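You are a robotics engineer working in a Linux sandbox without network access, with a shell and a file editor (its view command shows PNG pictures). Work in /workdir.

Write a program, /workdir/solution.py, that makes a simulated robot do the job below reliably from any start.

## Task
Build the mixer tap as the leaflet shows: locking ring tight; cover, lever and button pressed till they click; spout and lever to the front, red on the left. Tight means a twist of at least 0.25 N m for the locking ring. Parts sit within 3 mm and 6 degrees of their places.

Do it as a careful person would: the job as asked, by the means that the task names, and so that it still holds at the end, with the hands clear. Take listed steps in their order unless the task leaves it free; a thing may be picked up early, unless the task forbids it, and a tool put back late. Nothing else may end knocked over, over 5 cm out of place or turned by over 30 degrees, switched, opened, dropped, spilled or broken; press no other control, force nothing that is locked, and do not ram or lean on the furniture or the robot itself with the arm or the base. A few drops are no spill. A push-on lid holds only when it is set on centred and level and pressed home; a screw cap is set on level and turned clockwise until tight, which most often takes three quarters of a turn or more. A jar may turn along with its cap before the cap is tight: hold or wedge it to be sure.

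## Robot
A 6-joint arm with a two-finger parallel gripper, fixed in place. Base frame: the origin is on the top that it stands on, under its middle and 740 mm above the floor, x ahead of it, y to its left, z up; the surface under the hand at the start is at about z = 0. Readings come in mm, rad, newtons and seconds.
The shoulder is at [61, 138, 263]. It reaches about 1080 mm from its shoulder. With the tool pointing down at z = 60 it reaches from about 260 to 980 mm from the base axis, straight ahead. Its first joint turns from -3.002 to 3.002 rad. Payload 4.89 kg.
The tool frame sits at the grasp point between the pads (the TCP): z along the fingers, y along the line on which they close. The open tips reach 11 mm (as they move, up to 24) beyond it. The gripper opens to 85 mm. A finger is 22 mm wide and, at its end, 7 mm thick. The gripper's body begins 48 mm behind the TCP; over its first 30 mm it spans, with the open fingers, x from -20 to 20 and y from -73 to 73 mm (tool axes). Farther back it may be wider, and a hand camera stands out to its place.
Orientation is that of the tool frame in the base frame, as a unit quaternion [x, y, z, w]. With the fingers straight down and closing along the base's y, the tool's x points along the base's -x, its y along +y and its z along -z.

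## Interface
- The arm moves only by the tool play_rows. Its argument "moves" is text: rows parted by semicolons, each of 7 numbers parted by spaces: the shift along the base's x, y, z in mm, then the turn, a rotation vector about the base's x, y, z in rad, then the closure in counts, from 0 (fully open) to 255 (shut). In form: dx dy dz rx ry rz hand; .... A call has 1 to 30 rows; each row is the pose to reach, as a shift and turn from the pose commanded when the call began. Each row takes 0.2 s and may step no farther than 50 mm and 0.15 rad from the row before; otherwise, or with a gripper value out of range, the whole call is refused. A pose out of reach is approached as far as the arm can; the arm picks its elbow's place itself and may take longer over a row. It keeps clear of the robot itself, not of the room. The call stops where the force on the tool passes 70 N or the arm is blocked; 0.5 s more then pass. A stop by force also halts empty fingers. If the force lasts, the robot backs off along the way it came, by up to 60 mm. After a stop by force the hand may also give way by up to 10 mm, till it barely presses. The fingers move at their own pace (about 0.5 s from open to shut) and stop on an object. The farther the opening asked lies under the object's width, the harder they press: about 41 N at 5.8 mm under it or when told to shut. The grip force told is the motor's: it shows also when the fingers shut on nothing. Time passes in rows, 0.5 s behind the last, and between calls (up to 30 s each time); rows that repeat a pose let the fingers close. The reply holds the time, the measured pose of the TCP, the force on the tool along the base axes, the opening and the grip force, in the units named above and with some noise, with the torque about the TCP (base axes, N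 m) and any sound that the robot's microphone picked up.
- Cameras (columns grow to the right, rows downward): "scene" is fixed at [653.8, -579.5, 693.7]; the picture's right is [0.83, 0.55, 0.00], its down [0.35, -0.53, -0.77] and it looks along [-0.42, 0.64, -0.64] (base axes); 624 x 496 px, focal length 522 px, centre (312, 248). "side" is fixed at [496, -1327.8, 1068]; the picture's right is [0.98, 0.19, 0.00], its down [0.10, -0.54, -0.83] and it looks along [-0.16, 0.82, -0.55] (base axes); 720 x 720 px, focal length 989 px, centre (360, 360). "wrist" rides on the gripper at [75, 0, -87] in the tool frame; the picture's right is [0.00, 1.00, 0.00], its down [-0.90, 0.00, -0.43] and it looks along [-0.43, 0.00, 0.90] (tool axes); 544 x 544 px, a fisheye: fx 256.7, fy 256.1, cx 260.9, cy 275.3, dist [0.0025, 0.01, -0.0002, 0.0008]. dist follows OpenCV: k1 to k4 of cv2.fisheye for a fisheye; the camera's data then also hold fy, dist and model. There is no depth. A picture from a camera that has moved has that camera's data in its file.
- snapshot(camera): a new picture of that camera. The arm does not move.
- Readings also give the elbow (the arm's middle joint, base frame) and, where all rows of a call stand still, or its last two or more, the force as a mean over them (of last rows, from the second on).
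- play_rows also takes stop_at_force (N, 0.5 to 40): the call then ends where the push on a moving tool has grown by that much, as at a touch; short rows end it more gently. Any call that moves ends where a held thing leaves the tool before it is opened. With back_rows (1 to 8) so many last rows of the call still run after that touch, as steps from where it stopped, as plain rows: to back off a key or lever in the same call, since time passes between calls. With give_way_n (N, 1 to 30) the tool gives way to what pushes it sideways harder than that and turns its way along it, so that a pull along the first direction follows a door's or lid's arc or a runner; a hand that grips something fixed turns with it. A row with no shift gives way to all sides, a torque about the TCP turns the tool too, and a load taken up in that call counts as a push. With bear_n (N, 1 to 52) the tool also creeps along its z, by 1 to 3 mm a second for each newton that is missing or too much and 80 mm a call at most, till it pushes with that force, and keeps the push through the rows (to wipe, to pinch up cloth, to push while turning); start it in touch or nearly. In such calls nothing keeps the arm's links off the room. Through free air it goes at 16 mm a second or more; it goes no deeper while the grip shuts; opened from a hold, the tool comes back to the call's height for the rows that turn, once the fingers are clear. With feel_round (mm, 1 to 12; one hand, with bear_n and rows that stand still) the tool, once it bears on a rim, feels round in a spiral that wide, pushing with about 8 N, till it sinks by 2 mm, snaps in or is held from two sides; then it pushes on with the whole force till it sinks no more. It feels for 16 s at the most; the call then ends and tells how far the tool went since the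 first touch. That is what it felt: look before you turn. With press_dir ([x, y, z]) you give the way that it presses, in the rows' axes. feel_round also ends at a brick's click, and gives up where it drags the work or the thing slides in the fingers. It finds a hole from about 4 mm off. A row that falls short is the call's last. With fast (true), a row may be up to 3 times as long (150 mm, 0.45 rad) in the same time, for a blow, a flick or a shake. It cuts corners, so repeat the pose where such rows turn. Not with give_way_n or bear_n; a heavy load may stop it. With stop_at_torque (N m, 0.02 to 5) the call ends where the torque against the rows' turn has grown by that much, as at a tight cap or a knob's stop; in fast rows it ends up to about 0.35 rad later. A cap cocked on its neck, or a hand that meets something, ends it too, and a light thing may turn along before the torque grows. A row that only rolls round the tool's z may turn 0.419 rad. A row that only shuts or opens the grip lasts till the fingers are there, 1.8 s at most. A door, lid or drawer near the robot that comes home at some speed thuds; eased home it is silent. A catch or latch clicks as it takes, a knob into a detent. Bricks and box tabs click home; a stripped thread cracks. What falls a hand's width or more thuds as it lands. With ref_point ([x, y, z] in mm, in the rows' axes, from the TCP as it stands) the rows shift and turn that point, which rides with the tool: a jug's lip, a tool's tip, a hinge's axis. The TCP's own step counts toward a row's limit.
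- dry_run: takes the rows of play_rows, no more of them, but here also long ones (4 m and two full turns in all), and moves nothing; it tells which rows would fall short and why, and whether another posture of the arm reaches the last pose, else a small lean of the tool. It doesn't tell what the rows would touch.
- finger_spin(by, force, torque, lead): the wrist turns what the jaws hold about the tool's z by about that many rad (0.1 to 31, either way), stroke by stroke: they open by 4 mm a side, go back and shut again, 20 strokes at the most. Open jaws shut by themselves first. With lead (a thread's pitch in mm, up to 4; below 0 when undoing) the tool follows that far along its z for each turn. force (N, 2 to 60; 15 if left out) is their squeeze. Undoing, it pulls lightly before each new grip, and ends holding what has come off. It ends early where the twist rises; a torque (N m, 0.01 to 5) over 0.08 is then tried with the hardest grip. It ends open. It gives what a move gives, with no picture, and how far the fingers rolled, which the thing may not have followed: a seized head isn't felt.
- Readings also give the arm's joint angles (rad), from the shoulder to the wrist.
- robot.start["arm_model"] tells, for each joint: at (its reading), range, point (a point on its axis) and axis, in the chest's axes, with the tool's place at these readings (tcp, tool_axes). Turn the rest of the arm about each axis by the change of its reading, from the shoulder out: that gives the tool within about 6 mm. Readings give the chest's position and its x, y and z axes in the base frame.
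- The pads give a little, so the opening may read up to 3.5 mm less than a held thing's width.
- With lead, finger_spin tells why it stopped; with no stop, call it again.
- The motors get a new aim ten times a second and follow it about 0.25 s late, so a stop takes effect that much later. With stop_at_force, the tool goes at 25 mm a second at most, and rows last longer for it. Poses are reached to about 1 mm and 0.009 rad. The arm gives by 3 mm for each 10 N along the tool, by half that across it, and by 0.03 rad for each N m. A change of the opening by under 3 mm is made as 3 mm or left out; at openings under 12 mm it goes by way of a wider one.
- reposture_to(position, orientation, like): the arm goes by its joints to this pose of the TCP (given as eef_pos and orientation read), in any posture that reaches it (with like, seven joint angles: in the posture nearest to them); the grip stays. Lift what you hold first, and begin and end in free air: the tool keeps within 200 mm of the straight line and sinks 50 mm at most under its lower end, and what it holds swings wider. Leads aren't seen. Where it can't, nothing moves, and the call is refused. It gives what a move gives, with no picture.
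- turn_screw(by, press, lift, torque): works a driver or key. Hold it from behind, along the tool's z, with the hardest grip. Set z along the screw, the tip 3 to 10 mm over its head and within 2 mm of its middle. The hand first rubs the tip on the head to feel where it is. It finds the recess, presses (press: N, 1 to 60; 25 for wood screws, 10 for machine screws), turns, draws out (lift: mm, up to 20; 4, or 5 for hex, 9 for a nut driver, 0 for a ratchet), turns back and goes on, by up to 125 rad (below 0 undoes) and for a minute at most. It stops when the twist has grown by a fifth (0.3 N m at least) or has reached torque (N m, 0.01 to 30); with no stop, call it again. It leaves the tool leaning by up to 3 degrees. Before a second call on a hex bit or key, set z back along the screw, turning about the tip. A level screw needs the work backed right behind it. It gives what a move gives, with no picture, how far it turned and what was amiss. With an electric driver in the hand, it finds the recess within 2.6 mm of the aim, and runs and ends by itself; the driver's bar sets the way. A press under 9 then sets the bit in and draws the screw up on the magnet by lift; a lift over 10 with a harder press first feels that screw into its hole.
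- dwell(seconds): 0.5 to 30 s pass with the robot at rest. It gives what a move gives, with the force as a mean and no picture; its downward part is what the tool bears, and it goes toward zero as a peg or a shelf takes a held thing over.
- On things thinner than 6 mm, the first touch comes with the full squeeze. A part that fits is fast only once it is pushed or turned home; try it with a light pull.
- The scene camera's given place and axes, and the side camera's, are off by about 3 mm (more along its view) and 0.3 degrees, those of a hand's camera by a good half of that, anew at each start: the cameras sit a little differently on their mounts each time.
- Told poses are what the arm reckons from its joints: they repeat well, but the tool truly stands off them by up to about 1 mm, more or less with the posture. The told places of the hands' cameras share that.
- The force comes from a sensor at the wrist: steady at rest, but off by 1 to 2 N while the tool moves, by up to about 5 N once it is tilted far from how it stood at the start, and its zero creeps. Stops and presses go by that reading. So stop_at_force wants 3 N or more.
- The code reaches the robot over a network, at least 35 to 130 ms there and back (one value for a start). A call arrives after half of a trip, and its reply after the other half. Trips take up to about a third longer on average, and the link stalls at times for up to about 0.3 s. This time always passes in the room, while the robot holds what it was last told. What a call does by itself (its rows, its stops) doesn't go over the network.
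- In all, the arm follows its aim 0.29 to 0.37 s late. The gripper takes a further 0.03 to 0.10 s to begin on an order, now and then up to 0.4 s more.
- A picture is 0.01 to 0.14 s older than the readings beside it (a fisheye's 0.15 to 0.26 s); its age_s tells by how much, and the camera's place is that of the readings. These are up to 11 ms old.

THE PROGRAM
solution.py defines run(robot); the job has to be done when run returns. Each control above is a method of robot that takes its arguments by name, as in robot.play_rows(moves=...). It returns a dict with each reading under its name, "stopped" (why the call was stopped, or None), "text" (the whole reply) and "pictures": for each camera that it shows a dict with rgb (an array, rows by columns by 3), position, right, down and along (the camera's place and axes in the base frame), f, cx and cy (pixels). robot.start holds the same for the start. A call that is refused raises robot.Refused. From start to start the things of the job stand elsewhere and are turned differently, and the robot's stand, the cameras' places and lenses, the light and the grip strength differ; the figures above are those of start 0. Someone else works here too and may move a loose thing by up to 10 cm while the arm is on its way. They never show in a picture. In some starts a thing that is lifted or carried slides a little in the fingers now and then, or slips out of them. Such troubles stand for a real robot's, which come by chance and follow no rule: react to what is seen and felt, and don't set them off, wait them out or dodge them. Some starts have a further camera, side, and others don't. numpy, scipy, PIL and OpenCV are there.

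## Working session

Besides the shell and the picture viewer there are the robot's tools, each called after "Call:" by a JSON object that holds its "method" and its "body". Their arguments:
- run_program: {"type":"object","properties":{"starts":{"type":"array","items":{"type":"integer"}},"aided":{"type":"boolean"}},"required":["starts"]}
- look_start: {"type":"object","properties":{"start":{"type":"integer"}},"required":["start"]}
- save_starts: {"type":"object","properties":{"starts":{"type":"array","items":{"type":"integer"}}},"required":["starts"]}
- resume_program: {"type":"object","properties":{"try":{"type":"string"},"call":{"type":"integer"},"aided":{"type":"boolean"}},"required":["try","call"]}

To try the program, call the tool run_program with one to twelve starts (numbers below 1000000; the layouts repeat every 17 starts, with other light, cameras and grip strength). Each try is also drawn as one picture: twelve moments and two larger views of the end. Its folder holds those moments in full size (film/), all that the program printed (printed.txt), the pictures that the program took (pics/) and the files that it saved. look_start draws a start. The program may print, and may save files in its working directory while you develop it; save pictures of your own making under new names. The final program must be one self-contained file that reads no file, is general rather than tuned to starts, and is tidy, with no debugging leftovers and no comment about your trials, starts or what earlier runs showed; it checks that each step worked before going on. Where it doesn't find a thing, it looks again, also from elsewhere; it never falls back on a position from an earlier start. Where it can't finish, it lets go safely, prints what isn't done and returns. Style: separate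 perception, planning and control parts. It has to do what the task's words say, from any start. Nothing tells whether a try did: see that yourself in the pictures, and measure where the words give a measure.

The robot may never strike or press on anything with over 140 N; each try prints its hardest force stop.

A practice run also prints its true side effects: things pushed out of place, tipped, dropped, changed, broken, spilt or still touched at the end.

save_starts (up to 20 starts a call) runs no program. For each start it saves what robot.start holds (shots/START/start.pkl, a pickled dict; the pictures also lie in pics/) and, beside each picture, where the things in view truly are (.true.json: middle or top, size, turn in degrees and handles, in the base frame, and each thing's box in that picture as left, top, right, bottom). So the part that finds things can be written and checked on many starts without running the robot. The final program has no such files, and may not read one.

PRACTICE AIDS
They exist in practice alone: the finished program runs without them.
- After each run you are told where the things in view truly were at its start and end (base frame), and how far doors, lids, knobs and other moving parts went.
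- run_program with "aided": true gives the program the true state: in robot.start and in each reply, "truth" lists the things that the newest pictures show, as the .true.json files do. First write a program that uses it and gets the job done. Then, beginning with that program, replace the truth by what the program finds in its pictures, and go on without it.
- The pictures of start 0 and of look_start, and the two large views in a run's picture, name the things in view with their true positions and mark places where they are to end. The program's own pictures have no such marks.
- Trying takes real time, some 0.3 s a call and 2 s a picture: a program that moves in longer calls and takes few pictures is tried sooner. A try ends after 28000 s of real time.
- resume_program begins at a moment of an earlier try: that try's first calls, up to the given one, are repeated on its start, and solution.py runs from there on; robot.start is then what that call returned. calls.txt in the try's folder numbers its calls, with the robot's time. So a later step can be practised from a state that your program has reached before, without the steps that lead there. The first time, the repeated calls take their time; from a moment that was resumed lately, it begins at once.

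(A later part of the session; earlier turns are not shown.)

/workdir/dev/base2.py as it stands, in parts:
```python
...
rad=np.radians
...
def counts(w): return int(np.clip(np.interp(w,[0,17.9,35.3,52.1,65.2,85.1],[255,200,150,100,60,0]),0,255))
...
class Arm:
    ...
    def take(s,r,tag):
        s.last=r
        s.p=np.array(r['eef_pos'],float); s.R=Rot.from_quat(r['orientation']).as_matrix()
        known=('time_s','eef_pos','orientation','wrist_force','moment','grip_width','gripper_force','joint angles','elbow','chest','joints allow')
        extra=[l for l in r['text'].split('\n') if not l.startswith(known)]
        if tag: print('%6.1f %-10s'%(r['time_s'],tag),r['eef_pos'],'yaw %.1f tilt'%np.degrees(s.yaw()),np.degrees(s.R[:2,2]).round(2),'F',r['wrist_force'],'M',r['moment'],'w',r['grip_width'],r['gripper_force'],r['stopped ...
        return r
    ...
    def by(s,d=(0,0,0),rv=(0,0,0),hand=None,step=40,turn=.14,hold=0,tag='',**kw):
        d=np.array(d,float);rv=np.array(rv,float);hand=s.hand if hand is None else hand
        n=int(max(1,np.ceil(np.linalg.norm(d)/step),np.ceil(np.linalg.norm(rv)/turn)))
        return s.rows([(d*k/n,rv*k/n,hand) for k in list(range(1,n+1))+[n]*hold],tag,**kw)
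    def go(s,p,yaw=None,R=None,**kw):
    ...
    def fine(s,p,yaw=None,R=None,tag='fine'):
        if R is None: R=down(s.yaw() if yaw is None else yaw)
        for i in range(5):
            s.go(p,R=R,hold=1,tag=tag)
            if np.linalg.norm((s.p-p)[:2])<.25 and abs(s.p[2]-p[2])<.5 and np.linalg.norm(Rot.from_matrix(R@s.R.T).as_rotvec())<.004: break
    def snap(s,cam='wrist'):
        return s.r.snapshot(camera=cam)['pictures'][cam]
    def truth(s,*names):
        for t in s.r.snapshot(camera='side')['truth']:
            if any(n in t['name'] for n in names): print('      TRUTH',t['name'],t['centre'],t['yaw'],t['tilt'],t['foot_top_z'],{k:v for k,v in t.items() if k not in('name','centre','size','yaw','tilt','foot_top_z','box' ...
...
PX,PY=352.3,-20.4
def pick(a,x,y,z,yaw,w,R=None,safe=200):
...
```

```bash
cd /workdir; cat $(ls -d runs/* | tail -1)/printed.txt
```

```text
   0.0 start      [480.5, -262.6, 257.9] yaw 180.0 tilt [0.   0.11] F [0.0, 0.0, 0.0] M [0.0, 0.0, 0.0] w 85.1 0.1  
   8.9 fine       [212.6, 327.0, 66.8] yaw -180.0 tilt [-0.11  0.23] F [-0.3, -0.9, -0.9] M [0.14, -0.03, 0.0] w 70.0 0.0  
  10.0 fine       [213.7, 326.7, 66.8] yaw -180.0 tilt [-0.11  0.23] F [-1.1, -1.1, -0.2] M [0.17, -0.15, 0.01] w 70.0 0.1  
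  11.1 fine       [212.4, 326.2, 65.7] yaw -180.0 tilt [ 0.34 -0.34] F [-0.8, -0.1, -0.1] M [0.02, -0.12, 0.0] w 70.0 0.2  
  12.1 fine       [212.4, 326.0, 66.7] yaw 180.0 tilt [0.   0.23] F [-0.6, -0.1, -0.3] M [0.03, -0.09, 0.0] w 70.0 0.0  
  13.2 fine       [212.6, 327.1, 66.8] yaw 180.0 tilt [-0.11 -0.34] F [-0.2, -0.8, 0.0] M [0.13, -0.02, 0.01] w 70.0 0.0  
  15.1 down       [212.7, 327.1, 36.4] yaw 180.0 tilt [-0.11 -0.34] F [-0.4, -0.5, -0.5] M [0.08, -0.06, 0.01] w 70.0 0.0  
  16.1 fine       [213.5, 326.8, 36.3] yaw 180.0 tilt [0.   0.23] F [-0.4, -0.7, -0.3] M [0.1, -0.05, 0.0] w 70.0 0.0  
  17.2 fine       [212.1, 325.7, 37.3] yaw 180.0 tilt [0.   0.23] F [-0.4, -1.4, -0.4] M [0.2, -0.05, 0.0] w 70.0 0.0  
  18.3 fine       [213.3, 326.7, 36.4] yaw 180.0 tilt [-0.11 -0.34] F [-1.1, -0.7, -0.3] M [0.11, -0.15, 0.01] w 70.0 0.0  
  19.4 fine       [213.2, 326.6, 36.3] yaw 180.0 tilt [0.   0.23] F [-1.6, -1.0, -0.3] M [0.16, -0.22, -0.01] w 70.0 0.0  
  20.4 fine       [212.3, 326.9, 36.3] yaw 180.0 tilt [-0.11 -0.34] F [-0.4, -0.4, 0.1] M [0.06, -0.06, -0.01] w 70.0 0.1  
  21.9 grip       [212.2, 326.9, 36.4] yaw 180.0 tilt [-0.11 -0.23] F [-0.6, -0.6, 1.5] M [0.07, -0.07, -0.01] w 53.2 37.8  ['mean force: [-0.62, -0.62, 0.69]']
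  23.3 lift       [212.0, 326.7, 66.4] yaw 180.0 tilt [-0.11 -0.23] F [-0.1, -0.5, -1.1] M [0.08, -0.02, 0.0] w 53.2 37.9  
  24.7 lift       [211.9, 326.0, 199.8] yaw 180.0 tilt [-0.11 -0.34] F [-0.8, -1.2, -0.2] M [0.19, -0.11, -0.02] w 53.2 38.0  
  28.7 fine       [352.2, -19.2, 135.2] yaw -179.9 tilt [0.11 0.11] F [-0.5, -0.6, -0.3] M [0.09, -0.08, 0.02] w 53.2 37.5  
  29.8 fine       [353.0, -21.5, 135.4] yaw 180.0 tilt [0.11 0.11] F [-0.4, -0.1, 0.0] M [0.02, -0.05, 0.0] w 53.2 37.8  
  30.9 fine       [352.2, -20.3, 135.3] yaw -179.9 tilt [0.11 0.11] F [-0.8, -0.3, 0.3] M [0.05, -0.12, 0.0] w 53.2 38.1  
  33.6 in         [352.0, -19.8, 114.8] yaw -179.9 tilt [-0.11 -0.34] F [-1.1, -1.0, 0.1] M [0.15, -0.15, 0.01] w 53.2 37.7  
  36.7 in         [352.3, -19.8, 63.8] yaw 180.0 tilt [ 0.   -0.46] F [-1.0, -1.2, 0.3] M [0.15, -0.16, 0.02] w 53.2 39.0 stopped in row 12: the force on the tool changed by as much as was asked; the commanded pose now lies on the row's line, as far along as the tool got ["stopped in row 12: the force on the tool changed by as much as was asked; the commanded pose now lies on the row's line, as far along as the tool got"]
      TRUTH slip ring [354.0, -20.0, 48.0] -102.0 4 [42.0, 53.0] {}
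  38.4 open       [352.4, -20.0, 63.9] yaw -180.0 tilt [-0.46  0.11] F [0.1, -1.5, -0.5] M [0.22, 0.01, 0.01] w 66.1 0.1  ['mean force: [-0.62, -1.43, -0.48]']
  39.7 up         [351.5, -19.8, 163.9] yaw 180.0 tilt [-0.23  0.  ] F [-1.2, -1.9, -0.4] M [0.28, -0.16, -0.01] w 66.1 0.1  
      TRUTH slip ring [354.0, -21.0, 39.0] -102.0 0 [35.0, 43.0] {}
  44.3 fine       [318.3, 178.2, 79.7] yaw 168.9 tilt [ 2.98 -0.17] F [-0.7, -1.6, -0.1] M [0.22, -0.1, 0.01] w 70.0 0.0  
  45.4 fine       [318.0, 177.5, 79.6] yaw 169.3 tilt [ 2.82 -0.61] F [-0.9, -0.4, -0.4] M [0.06, -0.12, 0.01] w 70.0 0.0  
  46.4 fine       [318.3, 178.4, 79.6] yaw 168.9 tilt [ 2.82 -0.62] F [-0.7, -0.6, -0.3] M [0.09, -0.08, 0.01] w 70.0 0.0  
  47.5 fine       [318.3, 178.4, 79.6] yaw 168.9 tilt [ 2.82 -0.62] F [-1.1, -0.3, -0.3] M [0.06, -0.17, 0.01] w 70.0 0.0  
  48.6 fine       [318.2, 177.5, 78.6] yaw 168.9 tilt [ 2.82 -0.62] F [-0.7, -0.5, -0.4] M [0.08, -0.1, 0.01] w 70.0 0.1  
  50.4 down       [318.4, 177.2, 49.1] yaw 169.4 tilt [ 2.36 -0.56] F [-0.7, -1.0, -1.0] M [0.15, -0.12, 0.01] w 70.0 0.1  
  51.5 fine       [318.2, 177.2, 49.1] yaw 168.7 tilt [ 2.97 -0.18] F [-0.6, -1.1, 0.0] M [0.16, -0.1, 0.02] w 70.0 0.0  
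  52.6 fine       [318.7, 178.6, 50.2] yaw 168.9 tilt [ 2.82 -0.62] F [-0.5, -0.9, -0.4] M [0.14, -0.09, 0.02] w 70.0 0.1  
  53.7 fine       [317.5, 177.6, 49.2] yaw 168.9 tilt [ 2.82 -0.62] F [-0.6, -0.9, 0.2] M [0.14, -0.07, 0.01] w 70.0 0.2  
  54.8 fine       [318.8, 178.3, 49.1] yaw 169.4 tilt [ 2.37 -0.56] F [-1.1, -1.5, -0.1] M [0.21, -0.16, 0.01] w 70.0 0.0  
  55.8 fine       [318.3, 177.5, 50.0] yaw 168.8 tilt [ 2.82 -0.62] F [-1.2, -0.8, 0.0] M [0.12, -0.17, 0.01] w 70.0 0.1  
  57.3 grip       [318.4, 177.5, 49.9] yaw 168.8 tilt [ 2.93 -0.63] F [-0.6, -0.7, 0.0] M [0.08, -0.19, 0.01] w 52.1 37.4  ['mean force: [-0.25, -0.6, 1.51]']
  58.6 lift       [317.6, 177.6, 79.6] yaw 168.8 tilt [ 3.03 -0.76] F [-0.9, -1.0, -3.7] M [0.12, -0.26, 0.0] w 52.1 37.2  
  60.1 lift       [317.4, 177.8, 200.3] yaw 168.9 tilt [ 2.94 -0.52] F [-0.5, -2.0, -3.5] M [0.26, -0.19, 0.01] w 52.1 37.5  
  63.3 fine       [352.1, -20.1, 154.8] yaw 179.9 tilt [-0.   -0.34] F [-0.2, -1.0, -2.8] M [0.15, -0.14, 0.0] w 52.1 37.5  
  64.4 fine       [352.9, -20.4, 155.1] yaw 179.9 tilt [-0.11  0.34] F [-1.1, -0.7, -2.8] M [0.1, -0.27, 0.0] w 52.1 36.8  
  65.5 fine       [352.9, -21.2, 154.4] yaw -179.7 tilt [-0.11 -0.23] F [-0.8, -0.3, -3.1] M [0.05, -0.23, 0.0] w 52.1 37.1  
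  66.6 fine       [351.8, -20.0, 155.8] yaw 179.9 tilt [ 0.11 -0.23] F [-0.8, -1.1, -2.9] M [0.16, -0.23, -0.01] w 52.1 37.1  
  67.7 fine       [352.0, -19.8, 154.9] yaw 179.9 tilt [0.   0.46] F [-0.2, 0.2, -3.3] M [-0.02, -0.15, -0.01] w 52.1 37.0  
      TRUTH swivel spout [301.0, -20.0, 144.0] -91.0 2 [113.0, 175.0] {}
      TRUTH spout board [259.0, 252.0, 19.0] -102.0 0 [0.0, 38.0] {}
  70.5 in         [352.4, -20.1, 134.5] yaw 179.9 tilt [0.   0.46] F [-0.7, -0.8, -2.8] M [0.12, -0.22, -0.01] w 52.1 37.4  
  73.6 in         [352.4, -20.0, 84.0] yaw 179.9 tilt [0.12 0.46] F [-0.6, -0.5, -3.0] M [0.07, -0.2, 0.0] w 52.1 36.8 stopped in row 12: the force on the tool changed by as much as was asked; the commanded pose now lies on the row's line, as far along as the tool got ["stopped in row 12: the force on the tool changed by as much as was asked; the commanded pose now lies on the row's line, as far along as the tool got"]
      TRUTH swivel spout [302.0, -20.0, 71.0] -91.0 0 [43.0, 100.0] {}
      TRUTH spout board [259.0, 252.0, 19.0] -102.0 0 [0.0, 38.0] {}
  75.2 open       [352.5, -20.0, 84.3] yaw 179.9 tilt [0.23 0.34] F [-1.2, -1.1, -0.4] M [0.16, -0.16, 0.0] w 66.9 0.0  ['mean force: [-0.96, -0.88, -0.82]']
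  76.3 up         [351.8, -19.9, 154.2] yaw 179.9 tilt [0.23 0.34] F [-1.3, 0.2, -1.1] M [0.0, -0.16, -0.02] w 66.9 0.0  
      TRUTH swivel spout [302.0, -20.0, 70.0] -90.0 2 [39.0, 101.0] {}
      TRUTH spout board [259.0, 252.0, 19.0] -102.0 0 [0.0, 38.0] {}
  82.2 fine       [341.4, 244.0, 116.5] yaw 85.2 tilt [ 0.16 -0.01] F [-0.1, -1.2, -0.9] M [0.17, -0.02, 0.01] w 27.7 0.1  
  83.3 fine       [342.5, 243.7, 116.2] yaw 84.7 tilt [-0.4  0.1] F [-0.4, -1.1, -0.1] M [0.16, -0.05, 0.0] w 27.7 0.1  
  84.3 fine       [341.7, 244.9, 116.5] yaw 85.2 tilt [ 0.16 -0.01] F [-0.5, -1.2, -0.7] M [0.19, -0.08, 0.0] w 27.7 0.0  
  85.4 fine       [341.3, 244.1, 116.2] yaw 85.2 tilt [0.08 0.08] F [-1.3, -0.7, -0.6] M [0.1, -0.19, 0.0] w 27.7 0.1  
  86.5 fine       [342.3, 243.8, 116.0] yaw 85.2 tilt [0.08 0.08] F [-1.8, -0.6, 0.3] M [0.08, -0.25, 0.0] w 27.7 0.1  
  88.4 down       [342.3, 243.8, 86.3] yaw 85.2 tilt [ 0.16 -0.01] F [-0.5, -0.9, -0.3] M [0.13, -0.08, 0.0] w 27.7 0.0  
  89.4 fine       [342.5, 244.9, 86.1] yaw 84.7 tilt [ 0.16 -0.01] F [-0.3, -0.9, -0.8] M [0.13, -0.04, 0.01] w 27.7 0.0  
  90.5 fine       [341.3, 244.0, 86.2] yaw 85.2 tilt [-0.4  0.1] F [-0.4, -1.0, -0.2] M [0.15, -0.05, 0.01] w 27.7 0.0  
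  91.6 fine       [342.4, 244.8, 86.0] yaw 85.2 tilt [ 0.16 -0.01] F [-1.1, -0.4, 0.3] M [0.07, -0.14, 0.0] w 27.7 0.0  
  92.7 fine       [341.3, 244.3, 86.2] yaw 84.7 tilt [0.08 0.08] F [-0.3, -0.3, -0.2] M [0.06, -0.04, 0.0] w 27.7 0.0  
  93.8 fine       [342.1, 243.9, 86.0] yaw 85.2 tilt [ 0.16 -0.01] F [0.1, -0.7, 0.3] M [0.11, 0.02, -0.01] w 27.7 0.0  
  95.2 grip       [342.2, 243.9, 86.7] yaw 85.2 tilt [ 0.16 -0.01] F [-0.1, -0.5, 0.2] M [0.07, -0.01, -0.01] w 9.2 38.5  ['mean force: [0.12, -0.64, 0.31]']
  96.6 lift       [342.1, 243.9, 116.6] yaw 85.2 tilt [0.08 0.08] F [-0.4, -0.7, -1.7] M [0.1, -0.04, -0.01] w 9.2 38.9  
  97.9 lift       [341.9, 244.1, 219.8] yaw 85.2 tilt [-0.09 -0.24] F [-0.7, -1.2, -0.6] M [0.17, -0.11, -0.03] w 9.2 38.2  
 102.0 fine       [352.3, -19.8, 195.2] yaw -179.7 tilt [0.11 0.34] F [-0.9, -0.5, -0.6] M [0.09, -0.13, 0.02] w 9.2 38.8  
 103.1 fine       [352.2, -20.8, 195.1] yaw 179.8 tilt [-0.   -0.11] F [-0.7, -0.7, -0.2] M [0.12, -0.09, 0.01] w 9.2 38.9  
 104.2 fine       [352.3, -19.7, 194.9] yaw 179.8 tilt [-0.   -0.11] F [-1.0, -1.4, -0.4] M [0.19, -0.13, 0.0] w 9.2 38.8  
 105.2 fine       [352.1, -20.7, 194.7] yaw -179.8 tilt [ 0.   -0.11] F [-1.0, -0.8, -0.3] M [0.13, -0.14, 0.0] w 9.2 38.5  
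 106.3 fine       [353.4, -19.7, 195.5] yaw -179.8 tilt [ 0.   -0.11] F [-0.9, -1.0, 0.1] M [0.15, -0.13, -0.01] w 9.2 38.8  
      TRUTH ceramic cartridge [351.0, -21.0, 153.0] -90.0 0 [117.0, 189.0] {}
 109.2 in         [352.8, -19.9, 174.9] yaw 179.8 tilt [ 0.11 -0.11] F [0.9, -0.5, -1.1] M [0.18, -0.03, 0.0] w 8.7 38.4  
 111.7 in         [353.3, -19.9, 153.8] yaw 179.8 tilt [-0.   -0.11] F [0.0, 0.1, -0.1] M [0.02, -0.03, 0.01] w 8.7 38.5 stopped in row 9: the force on the tool changed by as much as was asked; the commanded pose now lies on the row's line, as far along as the tool got ["stopped in row 9: the force on the tool changed by as much as was asked; the commanded pose now lies on the row's line, as far along as the tool got"]
      TRUTH ceramic cartridge [351.0, -20.0, 111.0] -91.0 0 [75.0, 147.0] {}
 113.4 open       [353.3, -19.9, 153.7] yaw 179.8 tilt [-0.   -0.11] F [-0.6, -0.2, -0.5] M [0.05, -0.08, 0.0] w 30.0 0.1  ['mean force: [-0.39, -0.18, -0.52]']
 114.3 up         [352.5, -20.7, 193.2] yaw 179.8 tilt [ 0.11 -0.11] F [0.1, -1.2, -0.7] M [0.17, 0.01, -0.01] w 30.0 0.0  
      TRUTH ceramic cartridge [351.0, -20.0, 111.0] -90.0 0 [75.0, 147.0] {}
 118.9 fine       [346.4, -257.6, 64.2] yaw 179.9 tilt [ 0.23 -0.  ] F [-0.6, -0.3, 0.1] M [0.05, -0.08, 0.01] w 66.9 0.1  
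 119.9 fine       [346.4, -257.6, 64.2] yaw 179.9 tilt [ 0.23 -0.11] F [-0.6, 0.0, 0.1] M [0.0, -0.09, 0.0] w 66.9 0.2  
 121.0 fine       [346.2, -258.8, 64.0] yaw 179.9 tilt [-0.34  0.11] F [-1.0, 0.1, 0.6] M [0.0, -0.13, 0.01] w 66.9 0.0  
 122.1 fine       [345.4, -257.6, 64.0] yaw 179.9 tilt [-0.34  0.  ] F [-0.7, -0.5, -0.1] M [0.09, -0.11, 0.01] w 66.9 0.0  
 123.2 fine       [346.3, -257.5, 63.9] yaw -179.7 tilt [ 0.23 -0.11] F [-0.6, -1.0, 0.3] M [0.15, -0.09, 0.0] w 66.9 0.1  
 125.0 down       [346.2, -257.6, 33.4] yaw -179.7 tilt [0.23 0.  ] F [-1.1, -1.3, -0.3] M [0.21, -0.15, 0.02] w 66.9 0.1  
 126.1 fine       [346.2, -257.6, 34.4] yaw 179.9 tilt [ 0.23 -0.11] F [-1.2, -1.2, -0.2] M [0.17, -0.17, 0.0] w 66.9 0.0  
 127.2 fine       [346.1, -258.8, 33.5] yaw 179.9 tilt [-0.34  0.  ] F [-0.8, -0.8, -0.5] M [0.13, -0.12, 0.0] w 66.9 0.1  
 128.3 fine       [346.6, -257.5, 34.6] yaw 179.9 tilt [ 0.23 -0.11] F [-1.1, -0.8, 0.0] M [0.12, -0.16, -0.01] w 66.9 0.1  
 129.4 fine       [345.5, -257.4, 33.5] yaw -179.7 tilt [ 0.23 -0.11] F [-1.2, -1.1, 0.3] M [0.17, -0.17, 0.0] w 66.9 0.0  
 130.4 fine       [346.1, -258.6, 34.7] yaw 179.9 tilt [-0.34  0.  ] F [-0.6, -1.6, -0.1] M [0.22, -0.07, 0.0] w 66.9 0.1  
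 132.1 grip       [346.1, -258.5, 34.7] yaw 179.9 tilt [-0.34  0.11] F [0.0, -1.0, 0.3] M [0.16, 0.02, -0.01] w 50.1 38.4  ['mean force: [-0.24, -0.8, 0.74]']
 133.5 lift       [346.2, -258.6, 64.0] yaw 179.9 tilt [-0.34  0.11] F [-1.5, -0.7, -1.2] M [0.11, -0.21, 0.0] w 50.1 38.7  
 135.0 lift       [346.1, -258.1, 200.0] yaw 179.9 tilt [-0.34  0.11] F [-0.3, -0.1, -1.2] M [0.02, -0.04, 0.0] w 50.1 38.5  
 137.9 fine       [352.7, -20.9, 178.5] yaw -179.5 tilt [-0.34  0.11] F [-0.4, -0.8, -1.1] M [0.12, -0.05, 0.0] w 50.1 38.9  
 139.0 fine       [352.5, -20.8, 177.2] yaw 179.9 tilt [ 0.23 -0.  ] F [-1.0, -1.1, -1.1] M [0.17, -0.14, 0.01] w 50.1 39.4  
 140.1 fine       [351.5, -20.6, 178.0] yaw 179.9 tilt [ 0.23 -0.  ] F [-1.3, -1.2, -0.7] M [0.19, -0.19, 0.01] w 50.1 39.1  
 141.1 fine       [352.8, -20.0, 178.6] yaw 179.9 tilt [-0.34  0.11] F [-0.4, -0.4, -1.5] M [0.06, -0.07, 0.0] w 50.1 38.9  
 142.2 fine       [352.4, -20.8, 177.6] yaw 179.9 tilt [ 0.23 -0.  ] F [-0.5, -1.0, -1.7] M [0.15, -0.08, -0.01] w 50.1 38.8  
      TRUTH locking ring [353.0, -21.0, 164.0] -86.0 1 [151.0, 177.0] {}
 145.5 in         [352.4, -20.7, 142.9] yaw 179.9 tilt [ 0.23 -0.  ] F [-0.8, -1.3, -1.0] M [0.2, -0.11, 0.01] w 50.1 39.1  
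 148.1 in         [352.7, -19.8, 126.8] yaw 179.9 tilt [0.23 0.11] F [-0.2, -0.8, -3.0] M [0.18, -0.07, 0.02] w 50.1 39.0 stopped in row 10: the force on the tool changed by as much as was asked; the commanded pose now lies on the row's line, as far along as the tool got ["stopped in row 10: the force on the tool changed by as much as was asked; the commanded pose now lies on the row's line, as far along as the tool got"]
      TRUTH locking ring [353.0, -20.0, 113.0] -87.0 0 [100.0, 125.0] {}
```

```bash
cd /workdir; tail -3 runs/006_start5/calls.txt; python3 - <<'EOF'
s=open('dev/base2.py').read()
s=s.replace("for i in range(5):","for i in range(1):")
s=s.replace("extra=[l for l in r['text'].split('\\n') if not l.startswith(known)]","extra=[l[:260] for l in r['text'].split('\\n') if not l.startswith(known) and l!=r['stopped']]")
s=s.replace("r['stopped'] or '',","(r['stopped'] or '')[:150],")
open('dev/base2.py','w').write(s)
EOF
cat dev/base2.py > solution.py; cat >> solution.py <<'EOF'

def run(robot):
    a=Arm(robot)
    a.hand=255
    for k in range(6):
        room=a.last["joints allow a turn about the tool's z of"]
        print(room)
        t=min(room[0]-0.1,3.0)
        a.by(rv=[0,0,-t],turn=0.25,bear_n=6,stop_at_torque=0.4,tag='turn')
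        stop=a.last['stopped']
        a.take(robot.dwell(seconds=0.5),'dwell')
        a.truth('lock','spout','body')
        if stop: break
        a.by(hand=counts(62),hold=1,tag='open')
        a.by(rv=[0,0,3.0],turn=0.4,tag='back')
        a.by(hand=255,hold=1,tag='grip')
    a.snap()
EOF
```

```text
125 148.1 s play_rows
126 148.1 s snapshot
127 148.2 s snapshot
```

Call:
{"method": "resume_program", "body": {"try": "runs/006_start5", "call": 125, "aided": true}}

```text
start 5: the program ran to its end; ended at 208 s after 37 calls; force stops 0; side effects: mx spout is still touched; mx ring is still touched; picture: runs/007_start5/film.png
truly, at the start (base frame, mm): slip ring middle [214.0, 328.0, 19.0], turned -101.0 degrees; swivel spout middle [270.0, 188.0, 35.0], turned -101.0 degrees; ceramic cartridge middle [343.0, 247.0, 44.0], turned 175.0 degrees; locking ring middle [346.0, -258.0, 21.0], turned -86.0 degrees; dome cover middle [255.0, -411.0, 23.0], turned -14.0 degrees; tap lever middle [385.0, -347.0, 30.0], turned 104.0 degrees; index button middle [394.0, -270.0, 16.0], turned 93.0 degrees; lever board middle [296.0, -331.0, 11.0], turned -86.0 degrees; leaflet middle [552.0, 0.0, 133.0], turned -90.0 degrees; tap body middle [331.0, -20.0, 53.0], turned -90.0 degrees
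truly, at the end (base frame, mm): slip ring middle [351.0, -20.0, 39.0], turned 146.0 degrees; swivel spout middle [389.0, 16.0, 71.0], turned 134.0 degrees; ceramic cartridge middle [350.0, -20.0, 111.0], turned -90.0 degrees; locking ring middle [352.0, -20.0, 109.0], turned -41.0 degrees; dome cover middle [255.0, -411.0, 23.0], turned -14.0 degrees; tap lever middle [385.0, -347.0, 30.0], turned 104.0 degrees; index button middle [394.0, -270.0, 16.0], turned 93.0 degrees; tap body middle [329.0, -20.0, 53.0], turned -90.0 degrees; leaflet middle [552.0, 0.0, 133.0], turned -90.0 degrees; spout board middle [259.0, 252.0, 19.0], turned -102.0 degrees; lever board middle [296.0, -331.0, 11.0], turned -86.0 degrees
, 252.0, 19.0] -102.0 0 [0.0, 38.0] {}
 184.4 open       [352.4, -20.1, 119.7] yaw 8.0 tilt [-0.25  0.33] F [-0.4, -0.6, -0.6] M [0.09, -0.06, 0.0] w 61.9 0.0  ['mean force: [-0.61, -0.56, -0.32]']
 186.7 back       [351.6, -20.1, 117.7] yaw -179.8 tilt [0.34 0.12] F [-1.5, -0.6, 0.4] M [0.1, -0.22, 0.0] w 61.9 0.1  
 188.5 grip       [351.5, -19.7, 118.0] yaw -179.9 tilt [0.11 0.23] F [-3.8, 3.2, 1.0] M [0.58, -0.08, 0.03] w 50.4 38.3  ['mean force: [-2.81, 2.29, 1.18]']
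[3.491, -2.443]
 191.6 turn       [353.3, -19.4, 117.1] yaw 8.3 tilt [-0.02  0.23] F [-1.2, 3.3, 4.1] M [0.05, -0.07, -0.02] w 50.4 38.4  
 192.7 dwell      [353.3, -19.4, 117.0] yaw 8.1 tilt [-0.13  0.22] F [-0.5, 3.6, 3.5] M [0.15, -0.06, 0.02] w 50.4 38.5  ['mean force: [-0.79, 2.93, 3.57]']
      TRUTH swivel spout [302.0, -20.0, 70.0] -90.0 2 [39.0, 101.0] {}
      TRUTH locking ring [353.0, -20.0, 109.0] 132.0 0 [97.0, 122.0] {}
      TRUTH tap body [330.0, -20.0, 53.0] -90.0 0 [0.0, 105.0] {}
      TRUTH spout board [259.0, 252.0, 19.0] -102.0 0 [0.0, 38.0] {}
 194.0 open       [352.7, -20.5, 115.8] yaw 8.1 tilt [-0.12  0.11] F [-0.4, -1.1, 0.6] M [0.17, -0.05, -0.02] w 62.4 0.1  ['mean force: [-0.61, -0.64, 0.74]']
 196.3 back       [352.7, -20.3, 115.7] yaw -179.8 tilt [0.11 0.23] F [-1.0, -0.5, -0.6] M [0.08, -0.14, -0.01] w 62.4 0.1  
 197.6 grip       [352.6, -19.4, 115.9] yaw -179.8 tilt [0.11 0.34] F [-3.7, 5.0, 6.0] M [0.09, -0.47, 0.04] w 50.1 38.1  ['mean force: [-0.49, 2.09, 1.04]']
[3.491, -2.443]
 201.1 turn       [351.9, -19.4, 115.4] yaw 8.4 tilt [-0.02  0.23] F [-6.5, 6.3, 9.4] M [-0.19, -0.23, 0.19] w 50.1 38.3  
 202.1 dwell      [351.9, -19.4, 115.4] yaw 8.1 tilt [-0.02  0.23] F [-2.9, 3.7, 3.2] M [0.04, 0.02, 0.07] w 50.1 37.7  ['mean force: [-4.02, 4.4, 5.2]']
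      TRUTH swivel spout [390.0, 16.0, 71.0] 134.0 0 [43.0, 99.0] {}
      TRUTH locking ring [353.0, -20.0, 109.0] -39.0 0 [96.0, 121.0] {}
      TRUTH tap body [330.0, -20.0, 53.0] -90.0 0 [0.0, 105.0] {}
      TRUTH spout board [259.0, 252.0, 19.0] -102.0 0 [0.0, 38.0] {}
 203.9 open       [351.9, -19.4, 115.4] yaw 8.0 tilt [-0.02  0.23] F [-1.1, -0.8, -0.3] M [0.13, -0.16, 0.0] w 61.9 0.1  ['mean force: [-1.19, -0.61, 0.03]']
 206.2 back       [352.7, -20.5, 114.0] yaw -179.7 tilt [0.11 0.11] F [-0.7, -0.9, 0.2] M [0.15, -0.1, 0.01] w 61.9 0.0  
 208.1 grip       [351.9, -19.4, 115.3] yaw -179.8 tilt [-0.11  0.11] F [-7.0, 6.1, 10.6] M [0.03, -0.3, 0.0] w 50.1 38.1  ['mean force: [-3.4, 3.84, 5.14]']
```

```bash
cd /workdir; grep -v 'board\|body' $(ls -d runs/* | tail -1)/printed.txt | head -30 | cut -c1-220
```

```text
 148.1 start      [352.6, -19.7, 126.8] yaw 179.9 tilt [0.23 0.11] F [-0.2, -0.8, -3.0] M [0.18, -0.07, 0.02] w 50.1 39.1 stopped in row 10: the force on the tool changed by as much as was asked; the commanded pose now l
[3.491, -2.443]
 151.1 turn       [352.8, -19.9, 126.0] yaw 8.1 tilt [-0.12  0.11] F [-1.1, 3.9, 3.2] M [0.06, -0.12, 0.04] w 50.1 38.6  
 152.2 dwell      [352.8, -19.9, 125.9] yaw 8.0 tilt [0. 0.] F [-1.4, 3.8, 3.4] M [0.14, -0.13, -0.01] w 50.1 38.8  ['mean force: [-1.28, 4.04, 3.25]']
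      TRUTH swivel spout [302.0, -20.0, 70.0] -90.0 2 [39.0, 101.0] {}
      TRUTH locking ring [353.0, -20.0, 112.0] 101.0 0 [100.0, 125.0] {}
 154.0 open       [352.8, -19.8, 125.9] yaw 8.0 tilt [-0.11 -0.01] F [-1.3, -1.0, 0.1] M [0.16, -0.17, 0.01] w 61.9 0.0  ['mean force: [-1.12, -0.61, 0.16]']
 156.3 back       [352.7, -20.3, 124.6] yaw -179.7 tilt [0.34 0.23] F [-1.1, -0.4, -0.4] M [0.07, -0.16, 0.0] w 61.9 0.0  
 157.8 grip       [352.8, -19.8, 124.6] yaw -179.7 tilt [0.23 0.23] F [-0.5, 2.3, 0.3] M [0.35, -0.24, -0.02] w 50.4 38.9  ['mean force: [-0.77, 1.59, 0.34]']
[3.491, -2.443]
 160.9 turn       [352.6, -20.0, 123.7] yaw 8.3 tilt [-0.23 -0.02] F [-0.3, 4.5, 3.3] M [0.04, -0.12, 0.04] w 50.4 38.6  
 162.0 dwell      [352.5, -20.0, 123.7] yaw 8.3 tilt [-0.23 -0.02] F [-0.4, 4.7, 3.8] M [0.0, -0.11, 0.03] w 50.4 38.8  ['mean force: [-0.47, 4.53, 3.64]']
      TRUTH swivel spout [302.0, -20.0, 70.0] -90.0 2 [39.0, 101.0] {}
      TRUTH locking ring [353.0, -20.0, 112.0] -71.0 0 [99.0, 124.0] {}
 163.8 open       [352.6, -20.0, 123.7] yaw 8.1 tilt [-0.22 -0.13] F [-1.1, -0.3, 0.1] M [0.05, -0.15, 0.0] w 62.4 0.0  ['mean force: [-0.99, -0.28, 0.03]']
 166.1 back       [352.5, -20.5, 122.7] yaw -179.9 tilt [0.34 0.23] F [-1.1, -1.2, -0.6] M [0.18, -0.15, 0.0] w 62.4 0.0  
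 167.9 grip       [352.7, -19.8, 122.6] yaw -179.9 tilt [0.34 0.11] F [-0.3, 2.5, -0.2] M [0.2, -0.2, -0.02] w 50.1 37.9  ['mean force: [-0.43, 1.83, 0.18]']
[3.491, -2.443]
 171.0 turn       [352.7, -19.7, 121.9] yaw 8.1 tilt [-0.35  0.09] F [-0.7, 4.1, 2.9] M [0.01, -0.17, 0.03] w 50.1 39.0  
 172.1 dwell      [352.7, -19.7, 121.9] yaw 8.1 tilt [-0.35  0.09] F [-0.4, 4.1, 3.0] M [0.05, -0.12, 0.03] w 50.1 38.1  ['mean force: [-0.81, 4.12, 3.1]']
      TRUTH swivel spout [302.0, -20.0, 70.0] -90.0 2 [39.0, 101.0] {}
      TRUTH locking ring [353.0, -20.0, 111.0] 117.0 0 [98.0, 123.0] {}
 173.9 open       [352.7, -19.7, 121.9] yaw 8.0 tilt [-0.35  0.09] F [-1.4, -0.5, -0.6] M [0.09, -0.19, -0.01] w 61.9 0.1  ['mean force: [-1.2, -0.28, -0.45]']
 176.1 back       [352.8, -20.3, 120.6] yaw -179.9 tilt [ 0.34 -0.23] F [-1.0, -1.4, -0.2] M [0.22, -0.14, 0.0] w 61.9 0.1  
 178.0 grip       [352.9, -19.7, 120.7] yaw -180.0 tilt [ 0.34 -0.11] F [-0.2, 3.1, 0.1] M [0.05, -0.17, -0.03] w 50.1 38.8  ['mean force: [-0.32, 2.02, 0.33]']
[3.491, -2.443]
 181.1 turn       [352.4, -20.0, 119.8] yaw 8.1 tilt [-0.25  0.33] F [-1.6, -0.3, 4.7] M [0.05, 0.04, -0.02] w 50.1 38.7  
 182.2 dwell      [352.4, -20.0, 119.7] yaw 8.1 tilt [-0.25  0.33] F [-2.2, 0.9, 6.0] M [-0.07, 0.02, 0.05] w 50.1 38.4  ['mean force: [-2.65, 0.27, 6.33]']
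      TRUTH swivel spout [302.0, -20.0, 70.0] -90.0 2 [39.0, 101.0] {}
      TRUTH locking ring [353.0, -20.0, 110.0] -56.0 0 [98.0, 123.0] {}
```

```bash
cd /workdir; cat dev/base2.py > solution.py; cat >> solution.py <<'EOF'

def run(robot):
    a=Arm(robot)
    a.hand=255
    a.by(rv=[0,0,-1.5],turn=0.25,bear_n=6,stop_at_torque=0.4,tag='turn')
    a.by(hand=counts(62),hold=1,tag='open')
    a.fine([PX,PY+.4,131],rad(180))
    for k in range(2):
        r=a.take(robot.finger_spin(by=25,force=30,torque=0.45,lead=1.5),'spin')
        print(r['text'])
        a.truth('lock','swivel','body')
    a.fine([PX,PY+.4,128],rad(180))
    a.by(hand=255,hold=1,tag='grip')
    for k in range(6):
        a.by(rv=[0,0,-0.02],hold=2,tag='turn')
    a.truth('lock','swivel','body')
    a.by(hand=counts(62),hold=1,tag='open')
    a.by([0,0,50],tag='up')
    a.snap()
EOF
```

```text
(no output)
```

Call:
{"method": "resume_program", "body": {"try": "runs/006_start5", "call": 125, "aided": true}}

```text
start 5: the program ran to its end; ended at 257 s after 19 calls; force stops 0; side effects: none; picture: runs/008_start5/film.png
truly, at the start (base frame, mm): slip ring middle [214.0, 328.0, 19.0], turned -101.0 degrees; swivel spout middle [270.0, 188.0, 35.0], turned -101.0 degrees; ceramic cartridge middle [343.0, 247.0, 44.0], turned 175.0 degrees; locking ring middle [346.0, -258.0, 21.0], turned -86.0 degrees; dome cover middle [255.0, -411.0, 23.0], turned -14.0 degrees; tap lever middle [385.0, -347.0, 30.0], turned 104.0 degrees; index button middle [394.0, -270.0, 16.0], turned 93.0 degrees; lever board middle [296.0, -331.0, 11.0], turned -86.0 degrees; leaflet middle [552.0, 0.0, 133.0], turned -90.0 degrees; tap body middle [331.0, -20.0, 53.0], turned -90.0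 degrees
truly, at the end (base frame, mm): slip ring middle [353.0, -20.0, 39.0], turned -101.0 degrees; swivel spout middle [301.0, -19.0, 70.0], turned -90.0 degrees; ceramic cartridge middle [350.0, -20.0, 111.0], turned -90.0 degrees; locking ring middle [352.0, -19.0, 108.0], turned -108.0 degrees; dome cover middle [255.0, -411.0, 23.0], turned -14.0 degrees; tap lever middle [385.0, -347.0, 30.0], turned 104.0 degrees; index button middle [394.0, -270.0, 16.0], turned 93.0 degrees; tap body middle [330.0, -19.0, 53.0], turned -90.0 degrees; leaflet middle [552.0, 0.0, 133.0], turned -90.0 degrees; spout board middle [259.0, 252.0, 19.0], turned -102.0 degrees; lever board middle [296.0, -331.0, 11.0], turned -86.0 degrees
the twist at the wrist rose to the torque asked for']
time_s: 241.9
eef_pos: [352.4, -19.3, 124.5]
orientation: [0.542, 0.841, -0.002, 0.001]
wrist_force: [-0.7, -1.3, 0.4]
mean force: [-0.84, -1.26, 0.33]
moment: [0.2, -0.11, -0.01]
grip_width: 74.5
gripper_force: 0.0
joint angles: [-0.538, -0.171, 0.0, 2.677, 2.508, 1.574, 0.607]
elbow: [1.0, 43.0, 682.1]
chest position: [0.1, 0.1, 262.9]
chest axes: [[1.0, 0.0, 0.0], [0.0, 1.0, 0.0], [0.0, 0.0, 1.0]]
fingers rolled: 0.14
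strokes: 2
stopped: the twist at the wrist rose to the torque asked for
      TRUTH swivel spout [301.0, -19.0, 70.0] -90.0 1 [41.0, 100.0] {}
      TRUTH locking ring [352.0, -19.0, 108.0] -107.0 0 [96.0, 121.0] {}
      TRUTH tap body [330.0, -19.0, 53.0] -89.0 0 [0.0, 105.0] {}
 244.7 fine       [352.4, -20.2, 127.7] yaw -179.7 tilt [-0.    0.11] F [-0.9, -0.3, -1.4] M [0.05, -0.13, -0.02] w 62.4 0.0  
 246.5 grip       [352.2, -18.6, 127.6] yaw -179.5 tilt [-0.12  0.23] F [1.3, 3.3, -0.6] M [-0.05, -0.09, 0.66] w 50.1 38.6  ['mean force: [0.34, 2.16, -0.12]']
 247.8 turn       [352.1, -18.6, 127.6] yaw -180.0 tilt [-0.11  0.23] F [-0.5, 2.2, -0.5] M [0.35, -0.23, 0.65] w 50.1 38.7  ['mean force: [-0.08, 2.94, -0.03]']
 249.1 turn       [352.3, -18.7, 127.6] yaw 178.9 tilt [-0.23  0.35] F [-2.6, 3.8, 0.8] M [0.03, -0.14, 0.7] w 50.1 38.5  ['mean force: [-2.61, 3.66, 0.68]']
 250.3 turn       [351.9, -18.6, 127.6] yaw 177.6 tilt [-0.34  0.12] F [-1.3, 3.3, 0.0] M [0.08, -0.06, 0.25] w 50.4 38.8  ['mean force: [-0.65, 2.49, -0.23]']
 251.7 turn       [351.9, -18.7, 127.6] yaw 176.6 tilt [-0.22  0.24] F [-2.9, 5.0, 0.7] M [-0.05, -0.02, 0.61] w 50.4 39.0  ['mean force: [-3.17, 4.31, 0.76]']
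 252.9 turn       [352.3, -18.7, 127.6] yaw 175.4 tilt [-0.22  0.35] F [-1.6, 3.8, -0.3] M [0.23, -0.04, 0.48] w 50.4 39.0  ['mean force: [-1.93, 4.56, 0.47]']
 254.2 turn       [352.0, -18.7, 127.6] yaw 173.9 tilt [0.12 0.11] F [-0.7, 3.3, -0.7] M [0.4, -0.08, 0.52] w 50.4 38.9  ['mean force: [-0.93, 3.25, 0.02]']
      TRUTH swivel spout [301.0, -19.0, 70.0] -90.0 1 [41.0, 100.0] {}
      TRUTH locking ring [352.0, -19.0, 108.0] -108.0 0 [96.0, 121.0] {}
      TRUTH tap body [330.0, -19.0, 53.0] -90.0 0 [0.0, 105.0] {}
 256.0 open       [352.0, -18.7, 127.5] yaw 173.7 tilt [0.13 0.22] F [-0.2, -0.7, -0.5] M [0.11, -0.03, -0.02] w 62.4 0.1  ['mean force: [-0.47, -0.34, -0.59]']
 257.1 up         [352.2, -19.9, 178.4] yaw 173.2 tilt [0.24 0.22] F [-1.3, -0.4, -0.3] M [0.07, -0.2, -0.02] w 62.4 0.1
```

```bash
cd /workdir; cat $(ls -d runs/* | tail -1)/printed.txt | head -40 | cut -c1-420
```

```text
 148.1 start      [352.6, -19.7, 126.8] yaw 179.9 tilt [0.23 0.11] F [-0.2, -0.8, -3.0] M [0.18, -0.07, 0.02] w 50.1 39.1 stopped in row 10: the force on the tool changed by as much as was asked; the commanded pose now lies on the row's line, as far along as the tool got 
 149.9 turn       [352.7, -19.7, 126.4] yaw 94.1 tilt [0. 0.] F [-2.1, 4.6, 6.2] M [0.13, -0.11, 0.04] w 50.1 38.5  
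 151.6 open       [352.7, -19.7, 126.4] yaw 94.1 tilt [ 0.01 -0.16] F [-0.7, -0.5, 0.2] M [0.09, -0.11, 0.0] w 61.9 0.0  ['mean force: [-0.89, -0.56, 0.16]']
 154.8 fine       [351.9, -20.5, 129.1] yaw 179.8 tilt [0.11 0.11] F [-0.5, -0.9, 0.1] M [0.14, -0.05, -0.01] w 61.9 0.0  
 229.2 spin       [352.7, -18.9, 124.6] yaw 126.9 tilt [ 0.   -0.26] F [-0.5, -0.4, -0.2] M [0.07, -0.06, 0.0] w 74.5 0.0 the twist at the wrist rose to the torque asked for ['mean force: [-0.59, -0.35, -0.02]', 'fingers rolled: 17.471', 'strokes: 8', 'stopped: the twist at the wrist rose to the torque asked for']
time_s: 229.2
eef_pos: [352.7, -18.9, 124.6]
orientation: [0.447, 0.895, -0.002, 0.001]
wrist_force: [-0.5, -0.4, -0.2]
mean force: [-0.59, -0.35, -0.02]
moment: [0.07, -0.06, 0.0]
grip_width: 74.5
gripper_force: 0.0
joint angles: [-0.538, -0.171, 0.0, 2.676, 2.508, 1.573, 0.389]
elbow: [1.0, 43.0, 682.1]
chest position: [0.1, 0.1, 262.9]
chest axes: [[1.0, 0.0, 0.0], [0.0, 1.0, 0.0], [0.0, 0.0, 1.0]]
fingers rolled: 17.471
strokes: 8
stopped: the twist at the wrist rose to the torque asked for
      TRUTH swivel spout [301.0, -19.0, 70.0] -90.0 1 [41.0, 100.0] {}
      TRUTH locking ring [352.0, -19.0, 108.0] -107.0 0 [96.0, 121.0] {}
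      TRUTH tap body [330.0, -19.0, 53.0] -89.0 0 [0.0, 105.0] {}
 241.9 spin       [352.4, -19.3, 124.5] yaw 114.4 tilt [-0.03 -0.25] F [-0.7, -1.3, 0.4] M [0.2, -0.11, -0.01] w 74.5 0.0 the twist at the wrist rose to the torque asked for ['mean force: [-0.84, -1.26, 0.33]', 'fingers rolled: 0.14', 'strokes: 2', 'stopped: the twist at the wrist rose to the torque asked for']
time_s: 241.9
eef_pos: [352.4, -19.3, 124.5]
orientation: [0.542, 0.841, -0.002, 0.001]
wrist_force: [-0.7, -1.3, 0.4]
mean force: [-0.84, -1.26, 0.33]
moment: [0.2, -0.11, -0.01]
grip_width: 74.5
gripper_force: 0.0
joint angles: [-0.538, -0.171, 0.0, 2.677, 2.508, 1.574, 0.607]
elbow: [1.0, 43.0, 682.1]
chest position: [0.1, 0.1, 262.9]
chest axes: [[1.0, 0.0, 0.0], [0.0, 1.0, 0.0], [0.0, 0.0, 1.0]]
fingers rolled: 0.14
strokes: 2
stopped: the twist at the wrist rose to the torque asked for
      TRUTH swivel spout [301.0, -19.0, 70.0] -90.0 1 [41.0, 100.0] {}
```

```bash
cd /workdir; tail -2 runs/008_start5/calls.txt; cat dev/base2.py > solution.py; cat >> solution.py <<'EOF'
def press(a,n,f):
    a.by([0,0,-n],step=1.5,stop_at_force=f,tag='press%d'%f)
    a.take(a.r.dwell(seconds=0.5),'dwell')
def run(robot):
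    a=Arm(robot)
    PX,PY=351.9,-19.4
    pick(a,254.83,-410.8,14+19.5,rad(180),57)
    a.go([PX,PY,200],rad(180))
    a.fine([PX,PY,180],rad(180)); a.snap(); a.truth('cover')
    a.by([0,0,-30],step=3,stop_at_force=6,tag='in')
    a.by([0,0,-40],step=2,stop_at_force=5,tag='in')
    a.snap(); a.truth('cover')
    press(a,20,12); a.truth('cover')
    press(a,20,12); a.truth('cover')
    a.by(hand=counts(72),hold=2,tag='open')
    a.by([0,0,60],tag='up'); a.snap(); a.truth('cover','body')
    pick(a,345.95,-357.27,14+22.4,rad(13.85+180),40)
    a.go([PX,PY,200],rad(180))
EOF
sed -i 's/pick(a,345.95,-357.27,14+22.4,rad(13.85+180),40)/pick(a,345.95,-357.27,14+22.4,rad(13.85),40)/' solution.py
cat >> solution.py <<'EOF'
    a.fine([PX,PY,185],rad(180)); a.snap(); a.truth('tap lever')
    a.by([0,0,-40],step=2,stop_at_force=5,tag='in')
    a.snap(); a.truth('tap lever')
    press(a,20,12); a.truth('tap lever')
    press(a,20,12); a.truth('tap lever')
    a.by(hand=counts(55),hold=2,tag='open')
    a.by([0,0,50],tag='up'); a.snap(); a.truth('tap lever','body')
    # red at -87 deg, so its front lies at +3 deg; grip with tool x at 93 deg
    pick(a,393.84,-270.56,15.5+24.2,rad(3),18,safe=220)
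    a.go([PX,PY,220],rad(180))
    a.fine([PX,PY,195],rad(180)); a.snap(); a.truth('button')
    a.by([0,0,-30],step=1.5,stop_at_force=4,tag='in')
    a.snap(); a.truth('button')
    press(a,20,10); a.truth('button')
    press(a,20,10); a.truth('button')
    a.by(hand=counts(35),hold=2,tag='open')
    a.by([0,0,40],tag='up'); a.snap(); a.truth('button','body')
    a.by([0,0,60],tag='up'); a.snap()
EOF
```

```text
143 257.1 s play_rows
144 257.2 s snapshot
```

Call:
{"method": "resume_program", "body": {"try": "runs/008_start5", "call": 143, "aided": true}}

```text
start 5: the program ran to its end; ended at 358 s after 85 calls; force stops 0; side effects: none; picture: runs/009_start5/film.png
truly, at the start (base frame, mm): slip ring middle [214.0, 328.0, 19.0], turned -101.0 degrees; swivel spout middle [270.0, 188.0, 35.0], turned -101.0 degrees; ceramic cartridge middle [343.0, 247.0, 44.0], turned 175.0 degrees; locking ring middle [346.0, -258.0, 21.0], turned -86.0 degrees; dome cover middle [255.0, -411.0, 23.0], turned -14.0 degrees; tap lever middle [385.0, -347.0, 30.0], turned 104.0 degrees; index button middle [394.0, -270.0, 16.0], turned 93.0 degrees; lever board middle [296.0, -331.0, 11.0], turned -86.0 degrees; leaflet middle [552.0, 0.0, 133.0], turned -90.0 degrees; tap body middle [331.0, -20.0, 53.0], turned -90.0 degrees
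truly, at the end (base frame, mm): slip ring middle [353.0, -20.0, 39.0], turned -101.0 degrees; swivel spout middle [301.0, -19.0, 70.0], turned -90.0 degrees; ceramic cartridge middle [350.0, -20.0, 111.0], turned -90.0 degrees; dome cover middle [352.0, -20.0, 112.0], turned -14.0 degrees; tap lever middle [312.0, -20.0, 153.0], turned -90.0 degrees; index button middle [352.0, -20.0, 161.0], turned -90.0 degrees; tap body middle [330.0, -19.0, 53.0], turned -90.0 degrees; leaflet middle [552.0, 0.0, 133.0], turned -90.0 degrees; spout board middle [259.0, 252.0, 19.0], turned -102.0 degrees; lever board middle [296.0, -331.0, 11.0], turned -86.0 degrees
 -270.9, 40.2] yaw 2.6 tilt [ 0.   -0.11] F [-1.0, -0.5, -0.1] M [0.08, -0.12, -0.01] w 17.9 29.0  ['mean force: [-0.6, -0.64, -0.23]']
 338.3 lift       [393.7, -270.9, 69.8] yaw 2.6 tilt [ 0.   -0.11] F [-1.0, 0.0, -0.9] M [0.02, -0.14, -0.03] w 17.9 29.1  
 339.7 lift       [393.7, -270.4, 219.9] yaw 2.6 tilt [ 0.   -0.11] F [-1.3, -1.5, -1.4] M [0.24, -0.18, -0.02] w 17.9 29.3  
 347.0 fine       [352.3, -19.8, 195.3] yaw -179.9 tilt [ 0.   -0.11] F [-0.4, -0.8, -0.4] M [0.12, -0.06, 0.0] w 17.9 28.9  
      TRUTH index button [352.0, -21.0, 173.0] -90.0 3 [165.0, 181.0] {}
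 349.2 in         [352.3, -19.7, 187.5] yaw -179.9 tilt [ 0.   -0.11] F [-0.8, -0.1, -0.7] M [0.07, -0.12, 0.01] w 17.9 29.3 stopped in row 7: the force on the tool changed by as much as was asked; the commanded pose now lies on the row's line, as far along as the tool got 
      TRUTH index button [352.0, -20.0, 165.0] -90.0 3 [157.0, 173.0] {}
 350.9 press10    [352.3, -19.2, 186.9] yaw -179.9 tilt [0. 0.] F [-1.2, 1.2, -1.3] M [0.11, -0.17, 0.0] w 17.9 29.2 stopped in row 4: the force on the tool changed by as much as was asked; the commanded pose now lies on the row's line, as far along as the tool got 
 352.0 dwell      [352.3, -19.5, 187.4] yaw -179.9 tilt [ 0.   -0.11] F [-1.3, -0.3, -0.3] M [0.12, -0.12, 0.01] w 17.9 29.6  ['mean force: [-1.32, 0.63, -0.98]']
      TRUTH index button [352.0, -20.0, 165.0] -90.0 3 [157.0, 173.0] {}
 353.6 press10    [352.2, -19.1, 186.8] yaw -179.9 tilt [ 0.   -0.11] F [-1.0, 0.4, -0.8] M [0.11, -0.15, -0.01] w 17.9 29.6 stopped in row 5: the force on the tool changed by as much as was asked; the commanded pose now lies on the row's line, as far along as the tool got 
 354.7 dwell      [352.2, -19.1, 186.9] yaw -179.9 tilt [ 0.   -0.11] F [-1.1, 0.7, -0.8] M [0.08, -0.14, -0.02] w 17.9 29.4  ['mean force: [-1.05, 0.55, -0.73]']
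      TRUTH index button [352.0, -20.0, 165.0] -90.0 3 [156.0, 173.0] {}
 356.2 open       [351.8, -20.0, 186.9] yaw -179.9 tilt [ 0.   -0.11] F [-0.7, 0.1, -0.7] M [-0.01, -0.1, -0.01] w 34.7 0.1  ['mean force: [-0.91, 0.08, -0.3]']
 357.1 up         [352.3, -19.2, 227.3] yaw -179.9 tilt [ 0.11 -0.11] F [-1.0, -0.7, -0.4] M [0.1, -0.15, -0.01] w 34.7 0.1  
      TRUTH index button [352.0, -20.0, 161.0] -90.0 0 [153.0, 168.0] {}
      TRUTH tap body [330.0, -19.0, 53.0] -90.0 0 [0.0, 105.0] {}
 358.4 up         [352.5, -19.9, 287.7] yaw -179.9 tilt [ 0.11 -0.11] F [-1.1, -1.2, -0.5] M [0.19, -0.15, -0.03] w 34.7 0.0
```

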